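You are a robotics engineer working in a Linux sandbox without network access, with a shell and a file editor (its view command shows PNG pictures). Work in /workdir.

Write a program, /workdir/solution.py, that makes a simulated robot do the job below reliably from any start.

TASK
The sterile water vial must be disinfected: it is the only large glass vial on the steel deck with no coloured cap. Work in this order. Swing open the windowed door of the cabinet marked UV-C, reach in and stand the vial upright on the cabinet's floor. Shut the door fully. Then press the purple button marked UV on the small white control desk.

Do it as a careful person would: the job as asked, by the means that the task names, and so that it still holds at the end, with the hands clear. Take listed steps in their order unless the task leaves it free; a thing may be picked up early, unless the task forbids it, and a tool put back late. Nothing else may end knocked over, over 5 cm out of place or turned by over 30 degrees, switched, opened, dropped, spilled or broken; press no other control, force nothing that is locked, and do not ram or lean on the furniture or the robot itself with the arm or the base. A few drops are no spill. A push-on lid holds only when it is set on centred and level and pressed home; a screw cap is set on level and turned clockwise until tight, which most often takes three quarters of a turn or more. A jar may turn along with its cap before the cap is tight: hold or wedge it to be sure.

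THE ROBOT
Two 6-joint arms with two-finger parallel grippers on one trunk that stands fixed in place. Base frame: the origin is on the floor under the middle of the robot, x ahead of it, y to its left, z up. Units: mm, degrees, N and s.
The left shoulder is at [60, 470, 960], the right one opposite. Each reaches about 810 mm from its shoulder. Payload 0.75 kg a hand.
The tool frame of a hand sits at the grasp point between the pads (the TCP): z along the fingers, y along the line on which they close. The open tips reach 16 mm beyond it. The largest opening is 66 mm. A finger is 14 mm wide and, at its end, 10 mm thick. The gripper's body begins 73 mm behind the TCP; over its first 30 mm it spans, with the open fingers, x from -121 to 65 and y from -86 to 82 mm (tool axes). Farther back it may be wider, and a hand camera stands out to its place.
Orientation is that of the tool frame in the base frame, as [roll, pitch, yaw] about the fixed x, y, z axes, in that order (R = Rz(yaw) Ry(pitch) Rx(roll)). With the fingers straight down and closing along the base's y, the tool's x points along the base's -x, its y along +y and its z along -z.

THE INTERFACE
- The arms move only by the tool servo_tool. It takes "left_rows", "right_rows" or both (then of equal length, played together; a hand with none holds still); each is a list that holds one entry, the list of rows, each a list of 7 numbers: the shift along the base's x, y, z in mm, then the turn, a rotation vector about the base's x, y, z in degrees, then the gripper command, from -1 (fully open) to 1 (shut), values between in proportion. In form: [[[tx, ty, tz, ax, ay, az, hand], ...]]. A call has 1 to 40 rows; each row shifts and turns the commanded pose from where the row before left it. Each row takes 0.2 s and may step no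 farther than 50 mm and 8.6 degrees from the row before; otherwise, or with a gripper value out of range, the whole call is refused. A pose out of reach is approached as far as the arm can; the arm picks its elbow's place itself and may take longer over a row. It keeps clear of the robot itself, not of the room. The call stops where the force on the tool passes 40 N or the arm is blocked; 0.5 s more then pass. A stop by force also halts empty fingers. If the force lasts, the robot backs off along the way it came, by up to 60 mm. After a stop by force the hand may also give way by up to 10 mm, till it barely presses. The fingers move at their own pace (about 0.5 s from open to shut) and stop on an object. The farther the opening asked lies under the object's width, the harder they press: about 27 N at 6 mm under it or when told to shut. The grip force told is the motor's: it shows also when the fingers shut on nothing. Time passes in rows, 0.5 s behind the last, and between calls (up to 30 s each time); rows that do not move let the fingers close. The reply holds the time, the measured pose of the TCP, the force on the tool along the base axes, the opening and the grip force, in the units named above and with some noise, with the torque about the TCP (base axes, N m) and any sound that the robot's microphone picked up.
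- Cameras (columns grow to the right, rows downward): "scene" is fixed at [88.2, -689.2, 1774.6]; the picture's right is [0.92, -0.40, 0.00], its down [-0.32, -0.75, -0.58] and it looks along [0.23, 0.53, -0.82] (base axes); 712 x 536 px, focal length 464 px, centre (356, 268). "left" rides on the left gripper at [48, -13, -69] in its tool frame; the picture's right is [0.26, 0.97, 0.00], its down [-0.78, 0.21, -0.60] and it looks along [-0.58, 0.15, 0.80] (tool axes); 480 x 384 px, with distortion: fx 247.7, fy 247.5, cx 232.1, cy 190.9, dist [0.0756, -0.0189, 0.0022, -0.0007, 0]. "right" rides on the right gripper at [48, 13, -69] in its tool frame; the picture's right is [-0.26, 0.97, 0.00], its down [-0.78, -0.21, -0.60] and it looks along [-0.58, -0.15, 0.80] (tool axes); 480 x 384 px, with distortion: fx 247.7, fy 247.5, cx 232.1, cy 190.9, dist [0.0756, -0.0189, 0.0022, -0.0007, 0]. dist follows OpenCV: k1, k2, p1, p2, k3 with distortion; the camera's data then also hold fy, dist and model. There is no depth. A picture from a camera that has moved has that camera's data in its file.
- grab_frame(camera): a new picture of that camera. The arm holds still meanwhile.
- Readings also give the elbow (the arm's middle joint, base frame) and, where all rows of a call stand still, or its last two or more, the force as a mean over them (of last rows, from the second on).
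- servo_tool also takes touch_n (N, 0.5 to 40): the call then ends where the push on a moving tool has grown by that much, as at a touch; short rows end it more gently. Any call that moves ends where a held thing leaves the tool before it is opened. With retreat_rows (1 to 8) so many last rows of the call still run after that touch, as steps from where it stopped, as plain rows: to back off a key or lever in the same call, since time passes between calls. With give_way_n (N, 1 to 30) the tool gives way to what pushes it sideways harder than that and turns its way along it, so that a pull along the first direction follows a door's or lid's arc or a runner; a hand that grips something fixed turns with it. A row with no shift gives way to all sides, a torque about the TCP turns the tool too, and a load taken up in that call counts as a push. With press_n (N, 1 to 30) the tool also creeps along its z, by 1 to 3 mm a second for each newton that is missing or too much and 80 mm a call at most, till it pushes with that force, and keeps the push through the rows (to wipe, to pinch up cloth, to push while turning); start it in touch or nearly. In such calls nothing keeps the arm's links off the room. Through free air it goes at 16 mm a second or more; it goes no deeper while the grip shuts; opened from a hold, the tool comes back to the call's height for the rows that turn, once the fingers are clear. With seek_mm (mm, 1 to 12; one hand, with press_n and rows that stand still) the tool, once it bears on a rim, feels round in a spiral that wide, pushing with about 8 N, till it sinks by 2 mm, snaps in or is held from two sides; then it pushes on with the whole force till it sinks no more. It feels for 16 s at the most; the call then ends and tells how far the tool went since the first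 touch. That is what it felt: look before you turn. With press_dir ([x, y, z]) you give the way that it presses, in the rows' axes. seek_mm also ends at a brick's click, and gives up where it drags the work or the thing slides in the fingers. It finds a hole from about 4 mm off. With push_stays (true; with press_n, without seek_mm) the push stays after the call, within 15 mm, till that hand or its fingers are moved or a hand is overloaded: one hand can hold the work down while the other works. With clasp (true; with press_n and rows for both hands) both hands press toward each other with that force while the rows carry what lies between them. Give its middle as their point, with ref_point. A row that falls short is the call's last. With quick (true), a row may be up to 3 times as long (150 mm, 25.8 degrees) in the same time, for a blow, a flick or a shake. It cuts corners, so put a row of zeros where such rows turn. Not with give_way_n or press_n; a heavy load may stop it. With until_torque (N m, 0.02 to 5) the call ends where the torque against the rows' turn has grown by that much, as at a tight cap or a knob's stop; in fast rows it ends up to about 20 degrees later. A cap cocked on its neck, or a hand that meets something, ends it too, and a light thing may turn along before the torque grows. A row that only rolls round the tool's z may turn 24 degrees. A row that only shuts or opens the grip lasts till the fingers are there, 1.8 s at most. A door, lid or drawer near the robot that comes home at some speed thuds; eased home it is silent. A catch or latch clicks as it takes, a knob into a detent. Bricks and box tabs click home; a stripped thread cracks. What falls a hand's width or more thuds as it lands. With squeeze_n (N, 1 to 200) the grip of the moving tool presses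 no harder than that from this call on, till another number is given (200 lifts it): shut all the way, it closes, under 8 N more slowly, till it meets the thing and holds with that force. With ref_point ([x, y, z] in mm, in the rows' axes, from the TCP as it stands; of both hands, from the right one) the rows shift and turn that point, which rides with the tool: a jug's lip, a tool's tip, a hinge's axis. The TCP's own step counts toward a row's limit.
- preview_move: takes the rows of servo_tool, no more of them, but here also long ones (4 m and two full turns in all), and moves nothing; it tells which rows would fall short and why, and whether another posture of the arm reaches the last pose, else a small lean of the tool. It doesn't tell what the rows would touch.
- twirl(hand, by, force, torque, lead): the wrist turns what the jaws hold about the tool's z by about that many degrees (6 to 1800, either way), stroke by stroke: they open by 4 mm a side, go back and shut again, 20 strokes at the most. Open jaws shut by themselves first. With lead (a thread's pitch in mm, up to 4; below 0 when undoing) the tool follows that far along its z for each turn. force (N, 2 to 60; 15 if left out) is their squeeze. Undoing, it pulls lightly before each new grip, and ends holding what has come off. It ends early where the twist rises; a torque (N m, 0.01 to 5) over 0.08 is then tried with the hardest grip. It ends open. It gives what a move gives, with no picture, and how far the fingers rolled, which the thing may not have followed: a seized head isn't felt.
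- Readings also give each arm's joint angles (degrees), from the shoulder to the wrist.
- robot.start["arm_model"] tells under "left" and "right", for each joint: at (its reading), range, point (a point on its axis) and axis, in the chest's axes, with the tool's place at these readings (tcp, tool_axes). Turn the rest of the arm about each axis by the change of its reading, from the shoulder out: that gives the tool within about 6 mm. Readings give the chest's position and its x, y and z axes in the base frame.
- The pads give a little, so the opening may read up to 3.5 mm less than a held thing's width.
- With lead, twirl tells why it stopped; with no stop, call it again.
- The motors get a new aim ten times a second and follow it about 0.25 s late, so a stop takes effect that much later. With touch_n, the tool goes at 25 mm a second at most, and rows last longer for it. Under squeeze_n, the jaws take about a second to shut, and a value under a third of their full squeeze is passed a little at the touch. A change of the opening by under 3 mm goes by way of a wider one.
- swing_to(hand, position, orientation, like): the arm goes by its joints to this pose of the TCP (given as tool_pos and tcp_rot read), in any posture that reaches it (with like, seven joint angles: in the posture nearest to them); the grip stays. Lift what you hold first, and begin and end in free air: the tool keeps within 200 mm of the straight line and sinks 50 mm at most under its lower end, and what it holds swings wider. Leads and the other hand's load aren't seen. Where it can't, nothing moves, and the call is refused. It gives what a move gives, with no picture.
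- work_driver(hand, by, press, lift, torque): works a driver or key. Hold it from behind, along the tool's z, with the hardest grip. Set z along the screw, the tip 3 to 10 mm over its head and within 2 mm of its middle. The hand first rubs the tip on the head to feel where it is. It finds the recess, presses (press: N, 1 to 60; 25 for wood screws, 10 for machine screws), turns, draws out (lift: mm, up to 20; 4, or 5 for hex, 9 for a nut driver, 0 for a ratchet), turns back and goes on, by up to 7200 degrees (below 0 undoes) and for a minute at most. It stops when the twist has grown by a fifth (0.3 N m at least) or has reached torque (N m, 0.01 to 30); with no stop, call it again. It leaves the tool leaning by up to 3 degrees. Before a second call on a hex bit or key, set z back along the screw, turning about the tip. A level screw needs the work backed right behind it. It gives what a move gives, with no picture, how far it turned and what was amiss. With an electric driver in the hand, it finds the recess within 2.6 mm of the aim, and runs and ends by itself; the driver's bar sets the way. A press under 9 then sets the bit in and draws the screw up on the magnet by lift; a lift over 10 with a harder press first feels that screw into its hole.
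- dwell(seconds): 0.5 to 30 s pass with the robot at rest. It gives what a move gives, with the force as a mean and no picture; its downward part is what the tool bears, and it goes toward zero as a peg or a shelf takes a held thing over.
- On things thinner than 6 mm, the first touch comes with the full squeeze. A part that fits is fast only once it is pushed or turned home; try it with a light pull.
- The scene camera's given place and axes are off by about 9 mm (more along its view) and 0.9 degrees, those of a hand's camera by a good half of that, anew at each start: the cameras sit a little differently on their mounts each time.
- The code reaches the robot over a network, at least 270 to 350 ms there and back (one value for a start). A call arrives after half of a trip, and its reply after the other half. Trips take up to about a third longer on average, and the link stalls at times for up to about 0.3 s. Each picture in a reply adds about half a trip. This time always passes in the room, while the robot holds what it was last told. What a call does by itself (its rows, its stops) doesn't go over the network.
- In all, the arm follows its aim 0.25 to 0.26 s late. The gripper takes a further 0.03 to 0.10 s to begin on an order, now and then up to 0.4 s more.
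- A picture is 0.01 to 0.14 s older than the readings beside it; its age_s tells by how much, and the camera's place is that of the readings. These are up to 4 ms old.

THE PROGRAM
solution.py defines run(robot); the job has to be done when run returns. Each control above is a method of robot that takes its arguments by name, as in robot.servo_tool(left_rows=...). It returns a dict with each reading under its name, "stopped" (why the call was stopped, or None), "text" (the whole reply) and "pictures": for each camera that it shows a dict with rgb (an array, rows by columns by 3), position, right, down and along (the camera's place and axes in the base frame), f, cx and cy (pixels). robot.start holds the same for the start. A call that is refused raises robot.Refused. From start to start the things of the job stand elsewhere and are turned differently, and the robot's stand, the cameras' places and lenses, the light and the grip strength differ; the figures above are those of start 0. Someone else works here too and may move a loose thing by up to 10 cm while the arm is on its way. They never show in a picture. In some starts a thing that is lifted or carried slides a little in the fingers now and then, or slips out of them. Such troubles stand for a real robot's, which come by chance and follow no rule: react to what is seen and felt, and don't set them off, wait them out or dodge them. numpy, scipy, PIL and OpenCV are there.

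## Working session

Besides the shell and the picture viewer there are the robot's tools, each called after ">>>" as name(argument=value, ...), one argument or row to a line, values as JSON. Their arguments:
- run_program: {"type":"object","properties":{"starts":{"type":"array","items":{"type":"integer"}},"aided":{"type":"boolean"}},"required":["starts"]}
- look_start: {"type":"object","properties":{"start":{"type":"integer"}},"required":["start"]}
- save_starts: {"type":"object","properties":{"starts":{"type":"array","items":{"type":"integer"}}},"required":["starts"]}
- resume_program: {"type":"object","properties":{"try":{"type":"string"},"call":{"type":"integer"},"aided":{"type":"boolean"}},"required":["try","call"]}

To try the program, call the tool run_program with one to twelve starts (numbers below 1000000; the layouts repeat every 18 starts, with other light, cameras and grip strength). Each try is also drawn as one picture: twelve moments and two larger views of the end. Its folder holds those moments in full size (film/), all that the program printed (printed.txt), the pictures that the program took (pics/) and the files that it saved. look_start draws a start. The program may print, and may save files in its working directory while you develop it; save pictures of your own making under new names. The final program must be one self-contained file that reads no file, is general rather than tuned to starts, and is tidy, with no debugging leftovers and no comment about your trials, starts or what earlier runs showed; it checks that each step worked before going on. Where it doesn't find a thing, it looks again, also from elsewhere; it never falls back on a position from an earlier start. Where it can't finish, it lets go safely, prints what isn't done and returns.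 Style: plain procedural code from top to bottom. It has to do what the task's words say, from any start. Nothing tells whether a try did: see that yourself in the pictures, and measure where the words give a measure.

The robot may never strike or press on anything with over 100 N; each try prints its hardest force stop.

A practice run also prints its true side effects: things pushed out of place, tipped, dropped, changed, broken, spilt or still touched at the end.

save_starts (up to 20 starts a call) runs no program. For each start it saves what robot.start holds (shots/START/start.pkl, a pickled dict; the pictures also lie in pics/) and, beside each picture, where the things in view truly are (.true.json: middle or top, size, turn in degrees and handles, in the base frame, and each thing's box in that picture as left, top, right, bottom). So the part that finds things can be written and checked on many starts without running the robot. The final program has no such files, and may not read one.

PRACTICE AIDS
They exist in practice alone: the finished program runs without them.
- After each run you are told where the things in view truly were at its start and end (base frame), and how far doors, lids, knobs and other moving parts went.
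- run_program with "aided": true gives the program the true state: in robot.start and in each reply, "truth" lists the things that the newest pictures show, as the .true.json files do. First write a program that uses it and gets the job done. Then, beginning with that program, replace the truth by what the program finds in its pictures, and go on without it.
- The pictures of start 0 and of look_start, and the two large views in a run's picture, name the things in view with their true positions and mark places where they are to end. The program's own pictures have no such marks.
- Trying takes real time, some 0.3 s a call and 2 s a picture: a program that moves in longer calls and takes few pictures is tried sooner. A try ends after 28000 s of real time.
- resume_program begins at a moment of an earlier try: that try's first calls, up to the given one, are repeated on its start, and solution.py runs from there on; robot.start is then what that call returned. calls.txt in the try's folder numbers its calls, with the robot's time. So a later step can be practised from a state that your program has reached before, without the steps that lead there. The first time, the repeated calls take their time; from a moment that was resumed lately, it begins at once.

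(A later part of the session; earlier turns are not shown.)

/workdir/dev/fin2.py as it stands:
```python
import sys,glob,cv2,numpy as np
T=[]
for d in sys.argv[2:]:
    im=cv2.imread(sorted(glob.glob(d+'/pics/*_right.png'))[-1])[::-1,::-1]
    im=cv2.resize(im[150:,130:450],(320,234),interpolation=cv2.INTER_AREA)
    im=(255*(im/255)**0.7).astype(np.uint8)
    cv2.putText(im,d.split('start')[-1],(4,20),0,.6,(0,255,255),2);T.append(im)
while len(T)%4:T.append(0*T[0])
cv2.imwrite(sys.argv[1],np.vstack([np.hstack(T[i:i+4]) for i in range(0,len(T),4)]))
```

>>> run_program(
  starts=[200013,200014,200015,200016,200017,200018,200019,200020,200021,200022,200023,200024],
)

```text
start 200013: the program ran to its end; ended at 223 s after 112 calls; force stops 0; side effects: none; picture: runs/031_start200013/film.png
truly, at the start (base frame, mm): ultraviolet cabinet door middle [550.0, -85.0, 930.0], turned to 0.0 degrees (shut 0.0, open 120.0); sterile water vial middle [327.0, 169.0, 833.0], turned 2.0 degrees; ultraviolet start button middle [561.0, 187.0, 822.0], slid to -0.0 (shut 0.0, open 4.0); carousel index button middle [561.0, 227.0, 822.0], slid to -0.0 (shut 0.0, open 4.0); right mixer button middle [561.0, 268.0, 822.0], slid to -0.0 (shut 0.0, open 4.0); label print button middle [561.0, 146.0, 822.0], slid to -0.0 (shut 0.0, open 4.0); left mixer button middle [561.0, 309.0, 822.0], slid to -0.0 (shut 0.0, open 4.0); mix time dial middle [623.0, 210.0, 828.0], turned to -60.0 degrees (shut -60.0, open 60.0); cell power switch middle [633.0, 300.0, 838.0], turned to 22.0 degrees (shut -22.0, open 22.0); flip cap middle [603.0, 432.0, 893.0], turned -96.0 degrees; spray bottle trigger middle [745.0, 210.0, 960.0], turned to -0.0 degrees (shut 0.0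, open 20.0); large meropenem vial middle [603.0, 432.0, 837.0], turned -96.0 degrees; spray bottle middle [750.0, 180.0, 892.0], turned -80.0 degrees; right cell drawer middle [390.0, 80.0, 635.0], slid to 0.0 (shut 0.0, open 360.0)
truly, at the end (base frame, mm): ultraviolet cabinet door middle [550.0, -85.0, 930.0], turned to -0.0 degrees (shut 0.0, open 120.0); ultraviolet start button middle [561.0, 187.0, 822.0], slid to -0.0 (shut 0.0, open 4.0); carousel index button middle [561.0, 227.0, 822.0], slid to -0.0 (shut 0.0, open 4.0); label print button middle [561.0, 146.0, 822.0], slid to -0.0 (shut 0.0, open 4.0); right mixer button middle [561.0, 268.0, 822.0], slid to -0.0 (shut 0.0, open 4.0); left mixer button middle [561.0, 309.0, 822.0], slid to -0.0 (shut 0.0, open 4.0); mix time dial middle [623.0, 210.0, 828.0], turned to -60.0 degrees (shut -60.0, open 60.0); cell power switch middle [633.0, 300.0, 838.0], turned to 22.0 degrees (shut -22.0, open 22.0); flip cap middle [603.0, 432.0, 893.0], turned -96.0 degrees; spray bottle trigger middle [745.0, 210.0, 960.0], turned to -0.0 degrees (shut 0.0, open 20.0); large meropenem vial middle [603.0, 432.0, 837.0], turned -96.0 degrees; flip cap middle [614.0, 500.0, 893.0], turned -111.0 degrees
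truly, parts that move: ultraviolet cabinet door turns from 0 (shut) to 120 (open) degrees: 0 at the start, 0 to 80 on the way, -0 at the end; ultraviolet start button slides from 0 (shut) to 4 (open) mm: -0 at the start, -0 to 4 on the way, -0 at the end; carousel index button slides from 0 (shut) to 4 (open) mm: -0 at the start, -0 to -0 on the way, -0 at the end; right mixer button slides from 0 (shut) to 4 (open) mm: -0 at the start, -0 to -0 on the way, -0 at the end; label print button slides from 0 (shut) to 4 (open) mm: -0 at the start, -0 to -0 on the way, -0 at the end; left mixer button slides from 0 (shut) to 4 (open) mm: -0 at the start, -0 to -0 on the way, -0 at the end; mix time dial turns from -60 (shut) to 60 (open) degrees: -60 at the start, -60 to -60 on the way, -60 at the end; cell power switch turns from -22 (shut) to 22 (open) degrees: 22 at the start, 22 to 22 on the way, 22 at the end
The vial stands in the cabinet, the door is shut and the UV lamps are on.

start 200014: the program ran to its end; ended at 234 s after 120 calls; force stops 0; side effects: none; picture: runs/031_start200014/film.png
truly, at the start (base frame, mm): ultraviolet cabinet door middle [500.0, -135.0, 930.0], turned to 0.0 degrees (shut 0.0, open 120.0); sterile water vial middle [382.0, 304.0, 833.0], turned -136.0 degrees; ultraviolet start button middle [511.0, 137.0, 822.0], slid to -0.0 (shut 0.0, open 4.0); carousel index button middle [511.0, 177.0, 822.0], slid to -0.0 (shut 0.0, open 4.0); label print button middle [511.0, 96.0, 822.0], slid to -0.0 (shut 0.0, open 4.0); right mixer button middle [511.0, 218.0, 822.0], slid to -0.0 (shut 0.0, open 4.0); left mixer button middle [511.0, 259.0, 822.0], slid to -0.0 (shut 0.0, open 4.0); mix time dial middle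 [573.0, 160.0, 828.0], turned to -60.0 degrees (shut -60.0, open 60.0); cell power switch middle [583.0, 250.0, 838.0], turned to 22.0 degrees (shut -22.0, open 22.0); flip cap middle [553.0, 382.0, 893.0], turned -96.0 degrees; spray bottle trigger middle [695.0, 160.0, 960.0], turned to -0.0 degrees (shut 0.0, open 20.0); large meropenem vial middle [553.0, 382.0, 837.0], turned -96.0 degrees; flip cap middle [564.0, 450.0, 893.0], turned -111.0 degrees; spray bottle middle [700.0, 130.0, 892.0], turned -80.0 degrees; right cell drawer middle [340.0, 30.0, 635.0], slid to 0.0 (shut 0.0, open 360.0); large ampicillin vial middle [564.0, 450.0, 837.0], turned -111.0 degrees
truly, at the end (base frame, mm): ultraviolet cabinet door middle [500.0, -135.0, 930.0], turned to 0.0 degrees (shut 0.0, open 120.0); ultraviolet start button middle [511.0, 137.0, 822.0], slid to -0.0 (shut 0.0, open 4.0); carousel index button middle [511.0, 177.0, 822.0], slid to -0.0 (shut 0.0, open 4.0); label print button middle [511.0, 96.0, 822.0], slid to -0.0 (shut 0.0, open 4.0); right mixer button middle [511.0, 218.0, 822.0], slid to -0.0 (shut 0.0, open 4.0); left mixer button middle [511.0, 259.0, 822.0], slid to -0.0 (shut 0.0, open 4.0); mix time dial middle [573.0, 160.0, 828.0], turned to -60.0 degrees (shut -60.0, open 60.0); cell power switch middle [583.0, 250.0, 838.0], turned to 22.0 degrees (shut -22.0, open 22.0); flip cap middle [553.0, 382.0, 893.0], turned -96.0 degrees; spray bottle trigger middle [695.0, 160.0, 960.0], turned to -0.0 degrees (shut 0.0, open 20.0); large meropenem vial middle [553.0, 382.0, 837.0], turned -96.0 degrees; flip cap middle [564.0, 450.0, 893.0], turned -111.0 degrees
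truly, parts that move: ultraviolet cabinet door turns from 0 (shut) to 120 (open) degrees: 0 at the start, 0 to 79.7 on the way, 0 at the end; ultraviolet start button slides from 0 (shut) to 4 (open) mm: -0 at the start, -0 to 2.8 on the way, -0 at the end; carousel index button slides from 0 (shut) to 4 (open) mm: -0 at the start, -0 to -0 on the way, -0 at the end; label print button slides from 0 (shut) to 4 (open) mm: -0 at the start, -0 to -0 on the way, -0 at the end; right mixer button slides from 0 (shut) to 4 (open) mm: -0 at the start, -0 to -0 on the way, -0 at the end; left mixer button slides from 0 (shut) to 4 (open) mm: -0 at the start, -0 to -0 on the way, -0 at the end; mix time dial turns from -60 (shut) to 60 (open) degrees: -60 at the start, -60 to -60 on the way, -60 at the end; cell power switch turns from -22 (shut) to 22 (open) degrees: 22 at the start, 22 to 22 on the way, 22 at the end
The vial stands in the cabinet, the door is shut and the UV lamps are on.

start 200015: the program ran to its end; ended at 217 s after 110 calls; force stops 0; side effects: none; picture: runs/031_start200015/film.png
truly, at the start (base frame, mm): ultraviolet cabinet door middle [550.0, -85.0, 930.0], turned to 0.0 degrees (shut 0.0, open 120.0); sterile water vial middle [431.0, 382.0, 833.0], turned 2.0 degrees; ultraviolet start button middle [561.0, 187.0, 822.0], slid to -0.0 (shut 0.0, open 4.0); label print button middle [561.0, 146.0, 822.0], slid to -0.0 (shut 0.0, open 4.0); carousel index button middle [561.0, 227.0, 822.0], slid to -0.0 (shut 0.0, open 4.0); right mixer button middle [561.0, 268.0, 822.0], slid to -0.0 (shut 0.0, open 4.0); left mixer button middle [561.0, 309.0, 822.0], slid to -0.0 (shut 0.0, open 4.0); mix time dial middle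 [623.0, 210.0, 828.0], turned to -60.0 degrees (shut -60.0, open 60.0); cell power switch middle [633.0, 300.0, 838.0], turned to 22.0 degrees (shut -22.0, open 22.0); flip cap middle [603.0, 432.0, 893.0], turned -96.0 degrees; spray bottle trigger middle [745.0, 210.0, 960.0], turned to -0.0 degrees (shut 0.0, open 20.0)
truly, at the end (base frame, mm): ultraviolet cabinet door middle [550.0, -85.0, 930.0], turned to -0.0 degrees (shut 0.0, open 120.0); ultraviolet start button middle [561.0, 187.0, 822.0], slid to -0.0 (shut 0.0, open 4.0); carousel index button middle [561.0, 227.0, 822.0], slid to -0.0 (shut 0.0, open 4.0); label print button middle [561.0, 146.0, 822.0], slid to -0.0 (shut 0.0, open 4.0); right mixer button middle [561.0, 268.0, 822.0], slid to -0.0 (shut 0.0, open 4.0); left mixer button middle [561.0, 309.0, 822.0], slid to -0.0 (shut 0.0, open 4.0); mix time dial middle [623.0, 210.0, 828.0], turned to -60.0 degrees (shut -60.0, open 60.0); cell power switch middle [633.0, 300.0, 838.0], turned to 22.0 degrees (shut -22.0, open 22.0); flip cap middle [603.0, 432.0, 893.0], turned -96.0 degrees; spray bottle trigger middle [745.0, 210.0, 960.0], turned to -0.0 degrees (shut 0.0, open 20.0); large meropenem vial middle [603.0, 432.0, 837.0], turned -96.0 degrees
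truly, parts that move: ultraviolet cabinet door turns from 0 (shut) to 120 (open) degrees: 0 at the start, 0 to 79.9 on the way, -0 at the end; ultraviolet start button slides from 0 (shut) to 4 (open) mm: -0 at the start, -0 to 4 on the way, -0 at the end; label print button slides from 0 (shut) to 4 (open) mm: -0 at the start, -0 to -0 on the way, -0 at the end; carousel index button slides from 0 (shut) to 4 (open) mm: -0 at the start, -0 to -0 on the way, -0 at the end; right mixer button slides from 0 (shut) to 4 (open) mm: -0 at the start, -0 to -0 on the way, -0 at the end; left mixer button slides from 0 (shut) to 4 (open) mm: -0 at the start, -0 to -0 on the way, -0 at the end; mix time dial turns from -60 (shut) to 60 (open) degrees: -60 at the start, -60 to -60 on the way, -60 at the end; cell power switch turns from -22 (shut) to 22 (open) degrees: 22 at the start, 22 to 22 on the way, 22 at the end
The vial stands in the cabinet, the door is shut and the UV lamps are on.

start 200016: the program ran to its end; ended at 203 s after 99 calls; force stops 0; side effects: none; picture: runs/031_start200016/film.png
truly, at the start (base frame, mm): ultraviolet cabinet door middle [500.0, -35.0, 930.0], turned to 0.0 degrees (shut 0.0, open 120.0); sterile water vial middle [446.0, 392.0, 833.0], turned -94.0 degrees; ultraviolet start button middle [511.0, 236.0, 822.0], slid to -0.0 (shut 0.0, open 4.0); carousel index button middle [511.0, 277.0, 822.0], slid to -0.0 (shut 0.0, open 4.0); label print button middle [511.0, 196.0, 822.0], slid to -0.0 (shut 0.0, open 4.0); right mixer button middle [511.0, 318.0, 822.0], slid to -0.0 (shut 0.0, open 4.0); left mixer button middle [511.0, 359.0, 822.0], slid to -0.0 (shut 0.0, open 4.0); mix time dial middle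 [573.0, 260.0, 828.0], turned to -60.0 degrees (shut -60.0, open 60.0); cell power switch middle [583.0, 350.0, 838.0], turned to 22.0 degrees (shut -22.0, open 22.0); flip cap middle [553.0, 482.0, 893.0], turned -96.0 degrees; spray bottle trigger middle [695.0, 260.0, 960.0], turned to -0.0 degrees (shut 0.0, open 20.0); large meropenem vial middle [553.0, 482.0, 837.0], turned -96.0 degrees; spray bottle middle [700.0, 230.0, 892.0], turned -80.0 degrees; flip cap middle [564.0, 550.0, 893.0], turned -111.0 degrees
truly, at the end (base frame, mm): ultraviolet cabinet door middle [500.0, -35.0, 930.0], turned to 0.0 degrees (shut 0.0, open 120.0); ultraviolet start button middle [511.0, 236.0, 822.0], slid to -0.0 (shut 0.0, open 4.0); carousel index button middle [511.0, 277.0, 822.0], slid to -0.0 (shut 0.0, open 4.0); label print button middle [511.0, 196.0, 822.0], slid to -0.0 (shut 0.0, open 4.0); right mixer button middle [511.0, 318.0, 822.0], slid to -0.0 (shut 0.0, open 4.0); left mixer button middle [511.0, 359.0, 822.0], slid to -0.0 (shut 0.0, open 4.0); mix time dial middle [573.0, 260.0, 828.0], turned to -60.0 degrees (shut -60.0, open 60.0); cell power switch middle [583.0, 350.0, 838.0], turned to 22.0 degrees (shut -22.0, open 22.0); flip cap middle [553.0, 482.0, 893.0], turned -96.0 degrees; spray bottle trigger middle [695.0, 260.0, 960.0], turned to -0.0 degrees (shut 0.0, open 20.0); large meropenem vial middle [553.0, 482.0, 837.0], turned -96.0 degrees; flip cap middle [564.0, 550.0, 893.0], turned -111.0 degrees
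truly, parts that move: ultraviolet cabinet door turns from 0 (shut) to 120 (open) degrees: 0 at the start, 0 to 80.3 on the way, 0 at the end; ultraviolet start button slides from 0 (shut) to 4 (open) mm: -0 at the start, -0 to 4 on the way, -0 at the end; carousel index button slides from 0 (shut) to 4 (open) mm: -0 at the start, -0 to -0 on the way, -0 at the end; label print button slides from 0 (shut) to 4 (open) mm: -0 at the start, -0 to -0 on the way, -0 at the end; right mixer button slides from 0 (shut) to 4 (open) mm: -0 at the start, -0 to -0 on the way, -0 at the end; left mixer button slides from 0 (shut) to 4 (open) mm: -0 at the start, -0 to -0 on the way, -0 at the end; mix time dial turns from -60 (shut) to 60 (open) degrees: -60 at the start, -60 to -60 on the way, -60 at the end; cell power switch turns from -22 (shut) to 22 (open) degrees: 22 at the start, 22 to 22 on the way, 22 at the end
The vial stands in the cabinet, the door is shut and the UV lamps are on.

start 200017: the program ran to its end; ended at 211 s after 100 calls; force stops 0; side effects: none; picture: runs/031_start200017/film.png
truly, at the start (base frame, mm): ultraviolet cabinet door middle [500.0, 15.0, 930.0], turned to 0.0 degrees (shut 0.0, open 120.0); sterile water vial middle [277.0, 303.0, 833.0], turned 104.0 degrees; ultraviolet start button middle [511.0, 286.0, 822.0], slid to -0.0 (shut 0.0, open 4.0); label print button middle [511.0, 246.0, 822.0], slid to -0.0 (shut 0.0, open 4.0); carousel index button middle [511.0, 327.0, 822.0], slid to -0.0 (shut 0.0, open 4.0); right mixer button middle [511.0, 368.0, 822.0], slid to -0.0 (shut 0.0, open 4.0); left mixer button middle [511.0, 409.0, 822.0], slid to -0.0 (shut 0.0, open 4.0); mix time dial middle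 [573.0, 310.0, 828.0], turned to -60.0 degrees (shut -60.0, open 60.0); spray bottle trigger middle [695.0, 310.0, 960.0], turned to -0.0 degrees (shut 0.0, open 20.0); cell power switch middle [583.0, 400.0, 838.0], turned to 22.0 degrees (shut -22.0, open 22.0); flip cap middle [553.0, 532.0, 893.0], turned -96.0 degrees
truly, at the end (base frame, mm): ultraviolet cabinet door middle [500.0, 15.0, 930.0], turned to -0.0 degrees (shut 0.0, open 120.0); ultraviolet start button middle [511.0, 286.0, 822.0], slid to -0.0 (shut 0.0, open 4.0); carousel index button middle [511.0, 327.0, 822.0], slid to -0.0 (shut 0.0, open 4.0); label print button middle [511.0, 246.0, 822.0], slid to -0.0 (shut 0.0, open 4.0); right mixer button middle [511.0, 368.0, 822.0], slid to -0.0 (shut 0.0, open 4.0); left mixer button middle [511.0, 409.0, 822.0], slid to -0.0 (shut 0.0, open 4.0); mix time dial middle [573.0, 310.0, 828.0], turned to -60.0 degrees (shut -60.0, open 60.0); cell power switch middle [583.0, 400.0, 838.0], turned to 22.0 degrees (shut -22.0, open 22.0); flip cap middle [553.0, 532.0, 893.0], turned -96.0 degrees; spray bottle trigger middle [695.0, 310.0, 960.0], turned to -0.0 degrees (shut 0.0, open 20.0); large meropenem vial middle [553.0, 532.0, 837.0], turned -96.0 degrees; flip cap middle [564.0, 600.0, 893.0], turned -111.0 degrees
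truly, parts that move: ultraviolet cabinet door turns from 0 (shut) to 120 (open) degrees: 0 at the start, 0 to 81.1 on the way, -0 at the end; ultraviolet start button slides from 0 (shut) to 4 (open) mm: -0 at the start, -0 to 4 on the way, -0 at the end; label print button slides from 0 (shut) to 4 (open) mm: -0 at the start, -0 to -0 on the way, -0 at the end; carousel index button slides from 0 (shut) to 4 (open) mm: -0 at the start, -0 to -0 on the way, -0 at the end; right mixer button slides from 0 (shut) to 4 (open) mm: -0 at the start, -0 to -0 on the way, -0 at the end; left mixer button slides from 0 (shut) to 4 (open) mm: -0 at the start, -0 to -0 on the way, -0 at the end; mix time dial turns from -60 (shut) to 60 (open) degrees: -60 at the start, -60 to -60 on the way, -60 at the end; spray bottle trigger turns from 0 (shut) to 20 (open) degrees: -0 at the start, -0 to -0 on the way, -0 at the end
The vial stands in the cabinet, the door is shut and the UV lamps are on.

start 200018: the program ran to its end; ended at 208 s after 107 calls; force stops 0; side effects: none; picture: runs/031_start200018/film.png
truly, at the start (base frame, mm): ultraviolet cabinet door middle [550.0, -85.0, 930.0], turned to 0.0 degrees (shut 0.0, open 120.0); sterile water vial middle [439.0, 251.0, 833.0], turned 93.0 degrees; ultraviolet start button middle [561.0, 186.0, 822.0], slid to -0.0 (shut 0.0, open 4.0); carousel index button middle [561.0, 227.0, 822.0], slid to -0.0 (shut 0.0, open 4.0); label print button middle [561.0, 146.0, 822.0], slid to -0.0 (shut 0.0, open 4.0); right mixer button middle [561.0, 268.0, 822.0], slid to -0.0 (shut 0.0, open 4.0); left mixer button middle [561.0, 309.0, 822.0], slid to -0.0 (shut 0.0, open 4.0); mix time dial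 middle [623.0, 210.0, 828.0], turned to -60.0 degrees (shut -60.0, open 60.0); cell power switch middle [633.0, 300.0, 838.0], turned to 22.0 degrees (shut -22.0, open 22.0); flip cap middle [603.0, 432.0, 893.0], turned -96.0 degrees; spray bottle trigger middle [745.0, 210.0, 960.0], turned to -0.0 degrees (shut 0.0, open 20.0); large meropenem vial middle [603.0, 432.0, 837.0], turned -96.0 degrees; spray bottle middle [750.0, 180.0, 892.0], turned -80.0 degrees; right cell drawer middle [391.0, 80.0, 635.0], slid to 0.0 (shut 0.0, open 360.0)
truly, at the end (base frame, mm): ultraviolet cabinet door middle [550.0, -85.0, 930.0], turned to 0.0 degrees (shut 0.0, open 120.0); ultraviolet start button middle [561.0, 186.0, 822.0], slid to -0.0 (shut 0.0, open 4.0); carousel index button middle [561.0, 227.0, 822.0], slid to -0.0 (shut 0.0, open 4.0); label print button middle [561.0, 146.0, 822.0], slid to -0.0 (shut 0.0, open 4.0); right mixer button middle [561.0, 268.0, 822.0], slid to -0.0 (shut 0.0, open 4.0); left mixer button middle [561.0, 309.0, 822.0], slid to -0.0 (shut 0.0, open 4.0); mix time dial middle [623.0, 210.0, 828.0], turned to -60.0 degrees (shut -60.0, open 60.0); cell power switch middle [633.0, 300.0, 838.0], turned to 22.0 degrees (shut -22.0, open 22.0); flip cap middle [603.0, 432.0, 893.0], turned -96.0 degrees; spray bottle trigger middle [745.0, 210.0, 960.0], turned to -0.0 degrees (shut 0.0, open 20.0); large meropenem vial middle [603.0, 432.0, 837.0], turned -96.0 degrees; flip cap middle [614.0, 500.0, 893.0], turned -111.0 degrees
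truly, parts that move: ultraviolet cabinet door turns from 0 (shut) to 120 (open) degrees: 0 at the start, 0 to 79.5 on the way, 0 at the end; ultraviolet start button slides from 0 (shut) to 4 (open) mm: -0 at the start, -0 to 4 on the way, -0 at the end; carousel index button slides from 0 (shut) to 4 (open) mm: -0 at the start, -0 to -0 on the way, -0 at the end; label print button slides from 0 (shut) to 4 (open) mm: -0 at the start, -0 to -0 on the way, -0 at the end; right mixer button slides from 0 (shut) to 4 (open) mm: -0 at the start, -0 to -0 on the way, -0 at the end; left mixer button slides from 0 (shut) to 4 (open) mm: -0 at the start, -0 to -0 on the way, -0 at the end; mix time dial turns from -60 (shut) to 60 (open) degrees: -60 at the start, -60 to -60 on the way, -60 at the end; cell power switch turns from -22 (shut) to 22 (open) degrees: 22 at the start, 22 to 22 on the way, 22 at the end
The vial stands in the cabinet, the door is shut and the UV lamps are on.

start 200019: the program ran to its end; ended at 211 s after 106 calls; force stops 0; side effects: none; picture: runs/031_start200019/film.png
truly, at the start (base frame, mm): ultraviolet cabinet door middle [500.0, 15.0, 930.0], turned to 0.0 degrees (shut 0.0, open 120.0); sterile water vial middle [376.0, 460.0, 833.0], turned 132.0 degrees; ultraviolet start button middle [511.0, 287.0, 822.0], slid to -0.0 (shut 0.0, open 4.0); carousel index button middle [511.0, 327.0, 822.0], slid to -0.0 (shut 0.0, open 4.0); label print button middle [511.0, 246.0, 822.0], slid to -0.0 (shut 0.0, open 4.0); right mixer button middle [511.0, 368.0, 822.0], slid to -0.0 (shut 0.0, open 4.0); left mixer button middle [511.0, 409.0, 822.0], slid to -0.0 (shut 0.0, open 4.0); mix time dial middle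 [573.0, 310.0, 828.0], turned to -60.0 degrees (shut -60.0, open 60.0); cell power switch middle [583.0, 400.0, 838.0], turned to 22.0 degrees (shut -22.0, open 22.0); spray bottle trigger middle [695.0, 310.0, 960.0], turned to -0.0 degrees (shut 0.0, open 20.0); flip cap middle [553.0, 532.0, 893.0], turned -96.0 degrees; large meropenem vial middle [553.0, 532.0, 837.0], turned -96.0 degrees; spray bottle middle [700.0, 280.0, 892.0], turned -80.0 degrees; flip cap middle [564.0, 600.0, 893.0], turned -111.0 degrees
truly, at the end (base frame, mm): ultraviolet cabinet door middle [500.0, 15.0, 930.0], turned to 0.0 degrees (shut 0.0, open 120.0); ultraviolet start button middle [511.0, 287.0, 822.0], slid to -0.0 (shut 0.0, open 4.0); carousel index button middle [511.0, 327.0, 822.0], slid to -0.0 (shut 0.0, open 4.0); label print button middle [511.0, 246.0, 822.0], slid to -0.0 (shut 0.0, open 4.0); right mixer button middle [511.0, 368.0, 822.0], slid to -0.0 (shut 0.0, open 4.0); left mixer button middle [511.0, 409.0, 822.0], slid to -0.0 (shut 0.0, open 4.0); mix time dial middle [573.0, 310.0, 828.0], turned to -60.0 degrees (shut -60.0, open 60.0); cell power switch middle [583.0, 400.0, 838.0], turned to 22.0 degrees (shut -22.0, open 22.0); flip cap middle [553.0, 532.0, 893.0], turned -96.0 degrees; spray bottle trigger middle [695.0, 310.0, 960.0], turned to -0.0 degrees (shut 0.0, open 20.0); large meropenem vial middle [553.0, 532.0, 837.0], turned -96.0 degrees; flip cap middle [564.0, 600.0, 893.0], turned -111.0 degrees
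truly, parts that move: ultraviolet cabinet door turns from 0 (shut) to 120 (open) degrees: 0 at the start, 0 to 80.8 on the way, 0 at the end; ultraviolet start button slides from 0 (shut) to 4 (open) mm: -0 at the start, -0 to 4 on the way, -0 at the end; carousel index button slides from 0 (shut) to 4 (open) mm: -0 at the start, -0 to -0 on the way, -0 at the end; label print button slides from 0 (shut) to 4 (open) mm: -0 at the start, -0 to -0 on the way, -0 at the end; right mixer button slides from 0 (shut) to 4 (open) mm: -0 at the start, -0 to -0 on the way, -0 at the end; left mixer button slides from 0 (shut) to 4 (open) mm: -0 at the start, -0 to -0 on the way, -0 at the end; mix time dial turns from -60 (shut) to 60 (open) degrees: -60 at the start, -60 to -60 on the way, -60 at the end; cell power switch turns from -22 (shut) to 22 (open) degrees: 22 at the start, 22 to 22 on the way, 22 at the end
The vial stands in the cabinet, the door is shut and the UV lamps are on.

start 200020: the program ran to its end; ended at 226 s after 114 calls; force stops 0; side effects: none; picture: runs/031_start200020/film.png
truly, at the start (base frame, mm): ultraviolet cabinet door middle [500.0, -135.0, 930.0], turned to 0.0 degrees (shut 0.0, open 120.0); sterile water vial middle [446.0, 241.0, 833.0], turned 21.0 degrees; ultraviolet start button middle [511.0, 137.0, 822.0], slid to -0.0 (shut 0.0, open 4.0); label print button middle [511.0, 96.0, 822.0], slid to -0.0 (shut 0.0, open 4.0); carousel index button middle [511.0, 177.0, 822.0], slid to -0.0 (shut 0.0, open 4.0); right mixer button middle [511.0, 218.0, 822.0], slid to -0.0 (shut 0.0, open 4.0); left mixer button middle [511.0, 259.0, 822.0], slid to -0.0 (shut 0.0, open 4.0); mix time dial middle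 [573.0, 160.0, 828.0], turned to -60.0 degrees (shut -60.0, open 60.0); cell power switch middle [583.0, 250.0, 838.0], turned to 22.0 degrees (shut -22.0, open 22.0); flip cap middle [553.0, 382.0, 893.0], turned -96.0 degrees
truly, at the end (base frame, mm): ultraviolet cabinet door middle [500.0, -135.0, 930.0], turned to 0.0 degrees (shut 0.0, open 120.0); ultraviolet start button middle [511.0, 137.0, 822.0], slid to -0.0 (shut 0.0, open 4.0); carousel index button middle [511.0, 177.0, 822.0], slid to -0.0 (shut 0.0, open 4.0); label print button middle [511.0, 96.0, 822.0], slid to -0.0 (shut 0.0, open 4.0); right mixer button middle [511.0, 218.0, 822.0], slid to -0.0 (shut 0.0, open 4.0); left mixer button middle [511.0, 259.0, 822.0], slid to -0.0 (shut 0.0, open 4.0); mix time dial middle [573.0, 160.0, 828.0], turned to -60.0 degrees (shut -60.0, open 60.0); cell power switch middle [583.0, 250.0, 838.0], turned to 22.0 degrees (shut -22.0, open 22.0); flip cap middle [553.0, 382.0, 893.0], turned -96.0 degrees; spray bottle trigger middle [695.0, 160.0, 960.0], turned to -0.0 degrees (shut 0.0, open 20.0); large meropenem vial middle [553.0, 382.0, 837.0], turned -96.0 degrees; flip cap middle [564.0, 450.0, 893.0], turned -111.0 degrees
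truly, parts that move: ultraviolet cabinet door turns from 0 (shut) to 120 (open) degrees: 0 at the start, 0 to 80.3 on the way, 0 at the end; ultraviolet start button slides from 0 (shut) to 4 (open) mm: -0 at the start, -0 to 4 on the way, -0 at the end; label print button slides from 0 (shut) to 4 (open) mm: -0 at the start, -0 to -0 on the way, -0 at the end; carousel index button slides from 0 (shut) to 4 (open) mm: -0 at the start, -0 to -0 on the way, -0 at the end; right mixer button slides from 0 (shut) to 4 (open) mm: -0 at the start, -0 to -0 on the way, -0 at the end; left mixer button slides from 0 (shut) to 4 (open) mm: -0 at the start, -0 to -0 on the way, -0 at the end; mix time dial turns from -60 (shut) to 60 (open) degrees: -60 at the start, -60 to -60 on the way, -60 at the end; cell power switch turns from -22 (shut) to 22 (open) degrees: 22 at the start, 22 to 22 on the way, 22 at the end
The vial stands in the cabinet, the door is shut and the UV lamps are on.

start 200021: the program ran to its end; ended at 198 s after 99 calls; force stops 0; side effects: none; picture: runs/031_start200021/film.png
truly, at the start (base frame, mm): ultraviolet cabinet door middle [500.0, -35.0, 930.0], turned to 0.0 degrees (shut 0.0, open 120.0); sterile water vial middle [337.0, 431.0, 833.0], turned -79.0 degrees; ultraviolet start button middle [511.0, 236.0, 822.0], slid to -0.0 (shut 0.0, open 4.0); carousel index button middle [511.0, 277.0, 822.0], slid to -0.0 (shut 0.0, open 4.0); right mixer button middle [511.0, 318.0, 822.0], slid to -0.0 (shut 0.0, open 4.0); label print button middle [511.0, 196.0, 822.0], slid to -0.0 (shut 0.0, open 4.0); left mixer button middle [511.0, 359.0, 822.0], slid to -0.0 (shut 0.0, open 4.0); mix time dial middle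 [573.0, 260.0, 828.0], turned to -60.0 degrees (shut -60.0, open 60.0); cell power switch middle [583.0, 350.0, 838.0], turned to 22.0 degrees (shut -22.0, open 22.0); flip cap middle [553.0, 482.0, 893.0], turned -96.0 degrees; spray bottle trigger middle [695.0, 260.0, 960.0], turned to -0.0 degrees (shut 0.0, open 20.0); large meropenem vial middle [553.0, 482.0, 837.0], turned -96.0 degrees; flip cap middle [564.0, 550.0, 893.0], turned -111.0 degrees; spray bottle middle [700.0, 230.0, 892.0], turned -80.0 degrees; large ampicillin vial middle [564.0, 550.0, 837.0], turned -111.0 degrees
truly, at the end (base frame, mm): ultraviolet cabinet door middle [500.0, -35.0, 930.0], turned to 0.0 degrees (shut 0.0, open 120.0); ultraviolet start button middle [511.0, 236.0, 822.0], slid to -0.0 (shut 0.0, open 4.0); carousel index button middle [511.0, 277.0, 822.0], slid to -0.0 (shut 0.0, open 4.0); label print button middle [511.0, 196.0, 822.0], slid to -0.0 (shut 0.0, open 4.0); right mixer button middle [511.0, 318.0, 822.0], slid to -0.0 (shut 0.0, open 4.0); left mixer button middle [511.0, 359.0, 822.0], slid to -0.0 (shut 0.0, open 4.0); mix time dial middle [573.0, 260.0, 828.0], turned to -60.0 degrees (shut -60.0, open 60.0); cell power switch middle [583.0, 350.0, 838.0], turned to 22.0 degrees (shut -22.0, open 22.0); flip cap middle [553.0, 482.0, 893.0], turned -96.0 degrees; spray bottle trigger middle [695.0, 260.0, 960.0], turned to -0.0 degrees (shut 0.0, open 20.0); large meropenem vial middle [553.0, 482.0, 837.0], turned -96.0 degrees; flip cap middle [564.0, 550.0, 893.0], turned -111.0 degrees
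truly, parts that move: ultraviolet cabinet door turns from 0 (shut) to 120 (open) degrees: 0 at the start, 0 to 80.8 on the way, 0 at the end; ultraviolet start button slides from 0 (shut) to 4 (open) mm: -0 at the start, -0 to 4 on the way, -0 at the end; carousel index button slides from 0 (shut) to 4 (open) mm: -0 at the start, -0 to -0 on the way, -0 at the end; right mixer button slides from 0 (shut) to 4 (open) mm: -0 at the start, -0 to -0 on the way, -0 at the end; label print button slides from 0 (shut) to 4 (open) mm: -0 at the start, -0 to -0 on the way, -0 at the end; left mixer button slides from 0 (shut) to 4 (open) mm: -0 at the start, -0 to -0 on the way, -0 at the end; mix time dial turns from -60 (shut) to 60 (open) degrees: -60 at the start, -60 to -60 on the way, -60 at the end; cell power switch turns from -22 (shut) to 22 (open) degrees: 22 at the start, 22 to 22 on the way, 22 at the end
The vial stands in the cabinet, the door is shut and the UV lamps are on.

start 200022: the program ran to its end; ended at 217 s after 116 calls; force stops 0; side effects: none; picture: runs/031_start200022/film.png
truly, at the start (base frame, mm): ultraviolet cabinet door middle [500.0, 15.0, 930.0], turned to 0.0 degrees (shut 0.0, open 120.0); sterile water vial middle [407.0, 402.0, 833.0], turned 118.0 degrees; ultraviolet start button middle [511.0, 286.0, 822.0], slid to -0.0 (shut 0.0, open 4.0); label print button middle [511.0, 246.0, 822.0], slid to -0.0 (shut 0.0, open 4.0); carousel index button middle [511.0, 327.0, 822.0], slid to -0.0 (shut 0.0, open 4.0); right mixer button middle [511.0, 368.0, 822.0], slid to -0.0 (shut 0.0, open 4.0); mix time dial middle [573.0, 310.0, 828.0], turned to -60.0 degrees (shut -60.0, open 60.0); left mixer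 button middle [511.0, 409.0, 822.0], slid to -0.0 (shut 0.0, open 4.0)
truly, at the end (base frame, mm): ultraviolet cabinet door middle [500.0, 15.0, 930.0], turned to 0.0 degrees (shut 0.0, open 120.0); ultraviolet start button middle [511.0, 286.0, 822.0], slid to -0.0 (shut 0.0, open 4.0); carousel index button middle [511.0, 327.0, 822.0], slid to -0.0 (shut 0.0, open 4.0); label print button middle [511.0, 246.0, 822.0], slid to -0.0 (shut 0.0, open 4.0); right mixer button middle [511.0, 368.0, 822.0], slid to -0.0 (shut 0.0, open 4.0); left mixer button middle [511.0, 409.0, 822.0], slid to -0.0 (shut 0.0, open 4.0); mix time dial middle [573.0, 310.0, 828.0], turned to -60.0 degrees (shut -60.0, open 60.0); cell power switch middle [583.0, 400.0, 838.0], turned to 22.0 degrees (shut -22.0, open 22.0); flip cap middle [553.0, 532.0, 893.0], turned -96.0 degrees; spray bottle trigger middle [695.0, 310.0, 960.0], turned to -0.0 degrees (shut 0.0, open 20.0); large meropenem vial middle [553.0, 532.0, 837.0], turned -96.0 degrees; flip cap middle [564.0, 600.0, 893.0], turned -111.0 degrees
truly, parts that move: ultraviolet cabinet door turns from 0 (shut) to 120 (open) degrees: 0 at the start, 0 to 81.5 on the way, 0 at the end; ultraviolet start button slides from 0 (shut) to 4 (open) mm: -0 at the start, -0 to 4 on the way, -0 at the end; label print button slides from 0 (shut) to 4 (open) mm: -0 at the start, -0 to -0 on the way, -0 at the end; carousel index button slides from 0 (shut) to 4 (open) mm: -0 at the start, -0 to -0 on the way, -0 at the end; right mixer button slides from 0 (shut) to 4 (open) mm: -0 at the start, -0 to -0 on the way, -0 at the end; mix time dial turns from -60 (shut) to 60 (open) degrees: -60 at the start, -60 to -60 on the way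, -60 at the end; left mixer button slides from 0 (shut) to 4 (open) mm: -0 at the start, -0 to -0 on the way, -0 at the end; cell power switch turns from -22 (shut) to 22 (open) degrees: 22 at the start, 22 to 22 on the way, 22 at the end
The vial stands in the cabinet, the door is shut and the UV lamps are on.

start 200023: the program ran to its end; ended at 225 s after 119 calls; force stops 0; side effects: none; picture: runs/031_start200023/film.png
truly, at the start (base frame, mm): ultraviolet cabinet door middle [500.0, -35.0, 930.0], turned to 0.0 degrees (shut 0.0, open 120.0); sterile water vial middle [418.0, 237.0, 833.0], turned 99.0 degrees; ultraviolet start button middle [511.0, 236.0, 822.0], slid to -0.0 (shut 0.0, open 4.0); carousel index button middle [511.0, 277.0, 822.0], slid to -0.0 (shut 0.0, open 4.0); label print button middle [511.0, 196.0, 822.0], slid to -0.0 (shut 0.0, open 4.0); right mixer button middle [511.0, 318.0, 822.0], slid to -0.0 (shut 0.0, open 4.0); left mixer button middle [511.0, 359.0, 822.0], slid to -0.0 (shut 0.0, open 4.0); mix time dial middle [573.0, 260.0, 828.0], turned to -60.0 degrees (shut -60.0, open 60.0); cell power switch middle [583.0, 350.0, 838.0], turned to 22.0 degrees (shut -22.0, open 22.0); flip cap middle [553.0, 482.0, 893.0], turned -96.0 degrees; spray bottle trigger middle [695.0, 260.0, 960.0], turned to -0.0 degrees (shut 0.0, open 20.0); large meropenem vial middle [553.0, 482.0, 837.0], turned -96.0 degrees; spray bottle middle [700.0, 230.0, 892.0], turned -80.0 degrees; flip cap middle [564.0, 550.0, 893.0], turned -111.0 degrees; large ampicillin vial middle [564.0, 550.0, 837.0], turned -111.0 degrees
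truly, at the end (base frame, mm): ultraviolet cabinet door middle [500.0, -35.0, 930.0], turned to -0.0 degrees (shut 0.0, open 120.0); ultraviolet start button middle [511.0, 236.0, 822.0], slid to -0.0 (shut 0.0, open 4.0); carousel index button middle [511.0, 277.0, 822.0], slid to -0.0 (shut 0.0, open 4.0); label print button middle [511.0, 196.0, 822.0], slid to -0.0 (shut 0.0, open 4.0); right mixer button middle [511.0, 318.0, 822.0], slid to -0.0 (shut 0.0, open 4.0); left mixer button middle [511.0, 359.0, 822.0], slid to -0.0 (shut 0.0, open 4.0); mix time dial middle [573.0, 260.0, 828.0], turned to -60.0 degrees (shut -60.0, open 60.0); cell power switch middle [583.0, 350.0, 838.0], turned to 22.0 degrees (shut -22.0, open 22.0); flip cap middle [553.0, 482.0, 893.0], turned -96.0 degrees; spray bottle trigger middle [695.0, 260.0, 960.0], turned to -0.0 degrees (shut 0.0, open 20.0); large meropenem vial middle [553.0, 482.0, 837.0], turned -96.0 degrees; flip cap middle [564.0, 550.0, 893.0], turned -111.0 degrees
truly, parts that move: ultraviolet cabinet door turns from 0 (shut) to 120 (open) degrees: 0 at the start, 0 to 80.6 on the way, -0 at the end; ultraviolet start button slides from 0 (shut) to 4 (open) mm: -0 at the start, -0 to 4 on the way, -0 at the end; carousel index button slides from 0 (shut) to 4 (open) mm: -0 at the start, -0 to -0 on the way, -0 at the end; label print button slides from 0 (shut) to 4 (open) mm: -0 at the start, -0 to -0 on the way, -0 at the end; right mixer button slides from 0 (shut) to 4 (open) mm: -0 at the start, -0 to -0 on the way, -0 at the end; left mixer button slides from 0 (shut) to 4 (open) mm: -0 at the start, -0 to -0 on the way, -0 at the end; mix time dial turns from -60 (shut) to 60 (open) degrees: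 -60 at the start, -60 to -60 on the way, -60 at the end; cell power switch turns from -22 (shut) to 22 (open) degrees: 22 at the start, 22 to 22 on the way, 22 at the end
The vial stands in the cabinet, the door is shut and the UV lamps are on.

start 200024: the program ran to its end; ended at 208 s after 96 calls; force stops 0; side effects: none; picture: runs/031_start200024/film.png
truly, at the start (base frame, mm): ultraviolet cabinet door middle [500.0, -35.0, 930.0], turned to 0.0 degrees (shut 0.0, open 120.0); sterile water vial middle [297.0, 225.0, 833.0], turned 67.0 degrees; ultraviolet start button middle [511.0, 236.0, 822.0], slid to -0.0 (shut 0.0, open 4.0); label print button middle [511.0, 196.0, 822.0], slid to -0.0 (shut 0.0, open 4.0); carousel index button middle [511.0, 277.0, 822.0], slid to -0.0 (shut 0.0, open 4.0); right mixer button middle [511.0, 318.0, 822.0], slid to -0.0 (shut 0.0, open 4.0); left mixer button middle [511.0, 359.0, 822.0], slid to -0.0 (shut 0.0, open 4.0); mix time dial middle [573.0, 260.0, 828.0], turned to -60.0 degrees (shut -60.0, open 60.0); cell power switch middle [583.0, 350.0, 838.0], turned to 22.0 degrees (shut -22.0, open 22.0); spray bottle trigger middle [695.0, 260.0, 960.0], turned to -0.0 degrees (shut 0.0, open 20.0); flip cap middle [553.0, 482.0, 893.0], turned -96.0 degrees; right cell drawer middle [341.0, 130.0, 635.0], slid to 0.0 (shut 0.0, open 360.0)
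truly, at the end (base frame, mm): ultraviolet cabinet door middle [500.0, -35.0, 930.0], turned to -0.0 degrees (shut 0.0, open 120.0); ultraviolet start button middle [511.0, 236.0, 822.0], slid to -0.0 (shut 0.0, open 4.0); carousel index button middle [511.0, 277.0, 822.0], slid to -0.0 (shut 0.0, open 4.0); label print button middle [511.0, 196.0, 822.0], slid to -0.0 (shut 0.0, open 4.0); right mixer button middle [511.0, 318.0, 822.0], slid to -0.0 (shut 0.0, open 4.0); left mixer button middle [511.0, 359.0, 822.0], slid to -0.0 (shut 0.0, open 4.0); mix time dial middle [573.0, 260.0, 828.0], turned to -60.0 degrees (shut -60.0, open 60.0); cell power switch middle [583.0, 350.0, 838.0], turned to 22.0 degrees (shut -22.0, open 22.0); flip cap middle [553.0, 482.0, 893.0], turned -96.0 degrees; spray bottle trigger middle [695.0, 260.0, 960.0], turned to -0.0 degrees (shut 0.0, open 20.0); large meropenem vial middle [553.0, 482.0, 837.0], turned -96.0 degrees; flip cap middle [564.0, 550.0, 893.0], turned -111.0 degrees
truly, parts that move: ultraviolet cabinet door turns from 0 (shut) to 120 (open) degrees: 0 at the start, 0 to 80 on the way, -0 at the end; ultraviolet start button slides from 0 (shut) to 4 (open) mm: -0 at the start, -0 to 4 on the way, -0 at the end; label print button slides from 0 (shut) to 4 (open) mm: -0 at the start, -0 to -0 on the way, -0 at the end; carousel index button slides from 0 (shut) to 4 (open) mm: -0 at the start, -0 to -0 on the way, -0 at the end; right mixer button slides from 0 (shut) to 4 (open) mm: -0 at the start, -0 to -0 on the way, -0 at the end; left mixer button slides from 0 (shut) to 4 (open) mm: -0 at the start, -0 to -0 on the way, -0 at the end; mix time dial turns from -60 (shut) to 60 (open) degrees: -60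 at the start, -60 to -60 on the way, -60 at the end; cell power switch turns from -22 (shut) to 22 (open) degrees: 22 at the start, 22 to 22 on the way, 22 at the end
The vial stands in the cabinet, the door is shut and the UV lamps are on.
```

```bash
cd /workdir/dev && python fin2.py /tmp/x.png ../runs/031_* && for d in ../runs/031_*; do echo "$d: $(cat $d/printed.txt | tr '\n' '|') pics=$(ls $d/pics/*.png | wc -l)"; done; ls ../runs/031_start200014 ../runs/031_start200014/film; head -5 ../runs/031_start200014/calls.txt
```

```text
../runs/031_start200013: The vial stands in the cabinet, the door is shut and the UV lamps are on.| pics=27
../runs/031_start200014: The vial stands in the cabinet, the door is shut and the UV lamps are on.| pics=27
../runs/031_start200015: The vial stands in the cabinet, the door is shut and the UV lamps are on.| pics=27
../runs/031_start200016: The vial stands in the cabinet, the door is shut and the UV lamps are on.| pics=26
../runs/031_start200017: The vial stands in the cabinet, the door is shut and the UV lamps are on.| pics=27
../runs/031_start200018: The vial stands in the cabinet, the door is shut and the UV lamps are on.| pics=27
../runs/031_start200019: The vial stands in the cabinet, the door is shut and the UV lamps are on.| pics=27
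../runs/031_start200020: The vial stands in the cabinet, the door is shut and the UV lamps are on.| pics=29
../runs/031_start200021: The vial stands in the cabinet, the door is shut and the UV lamps are on.| pics=26
../runs/031_start200022: The vial stands in the cabinet, the door is shut and the UV lamps are on.| pics=28
../runs/031_start200023: The vial stands in the cabinet, the door is shut and the UV lamps are on.| pics=27
../runs/031_start200024: The vial stands in the cabinet, the door is shut and the UV lamps are on.| pics=26
../runs/031_start200014:
calls.txt
film
film.png
pics
printed.txt
solution.py

../runs/031_start200014/film:
00_0s.png
01_20s.png
02_32s.png
03_52s.png
04_70s.png
05_91s.png
06_103s.png
07_125s.png
08_152s.png
09_182s.png
10_206s.png
11_234s.png
1 2.1 s servo_tool
2 2.4 s grab_frame
3 5.3 s servo_tool
4 5.6 s grab_frame
5 7.9 s servo_tool
```

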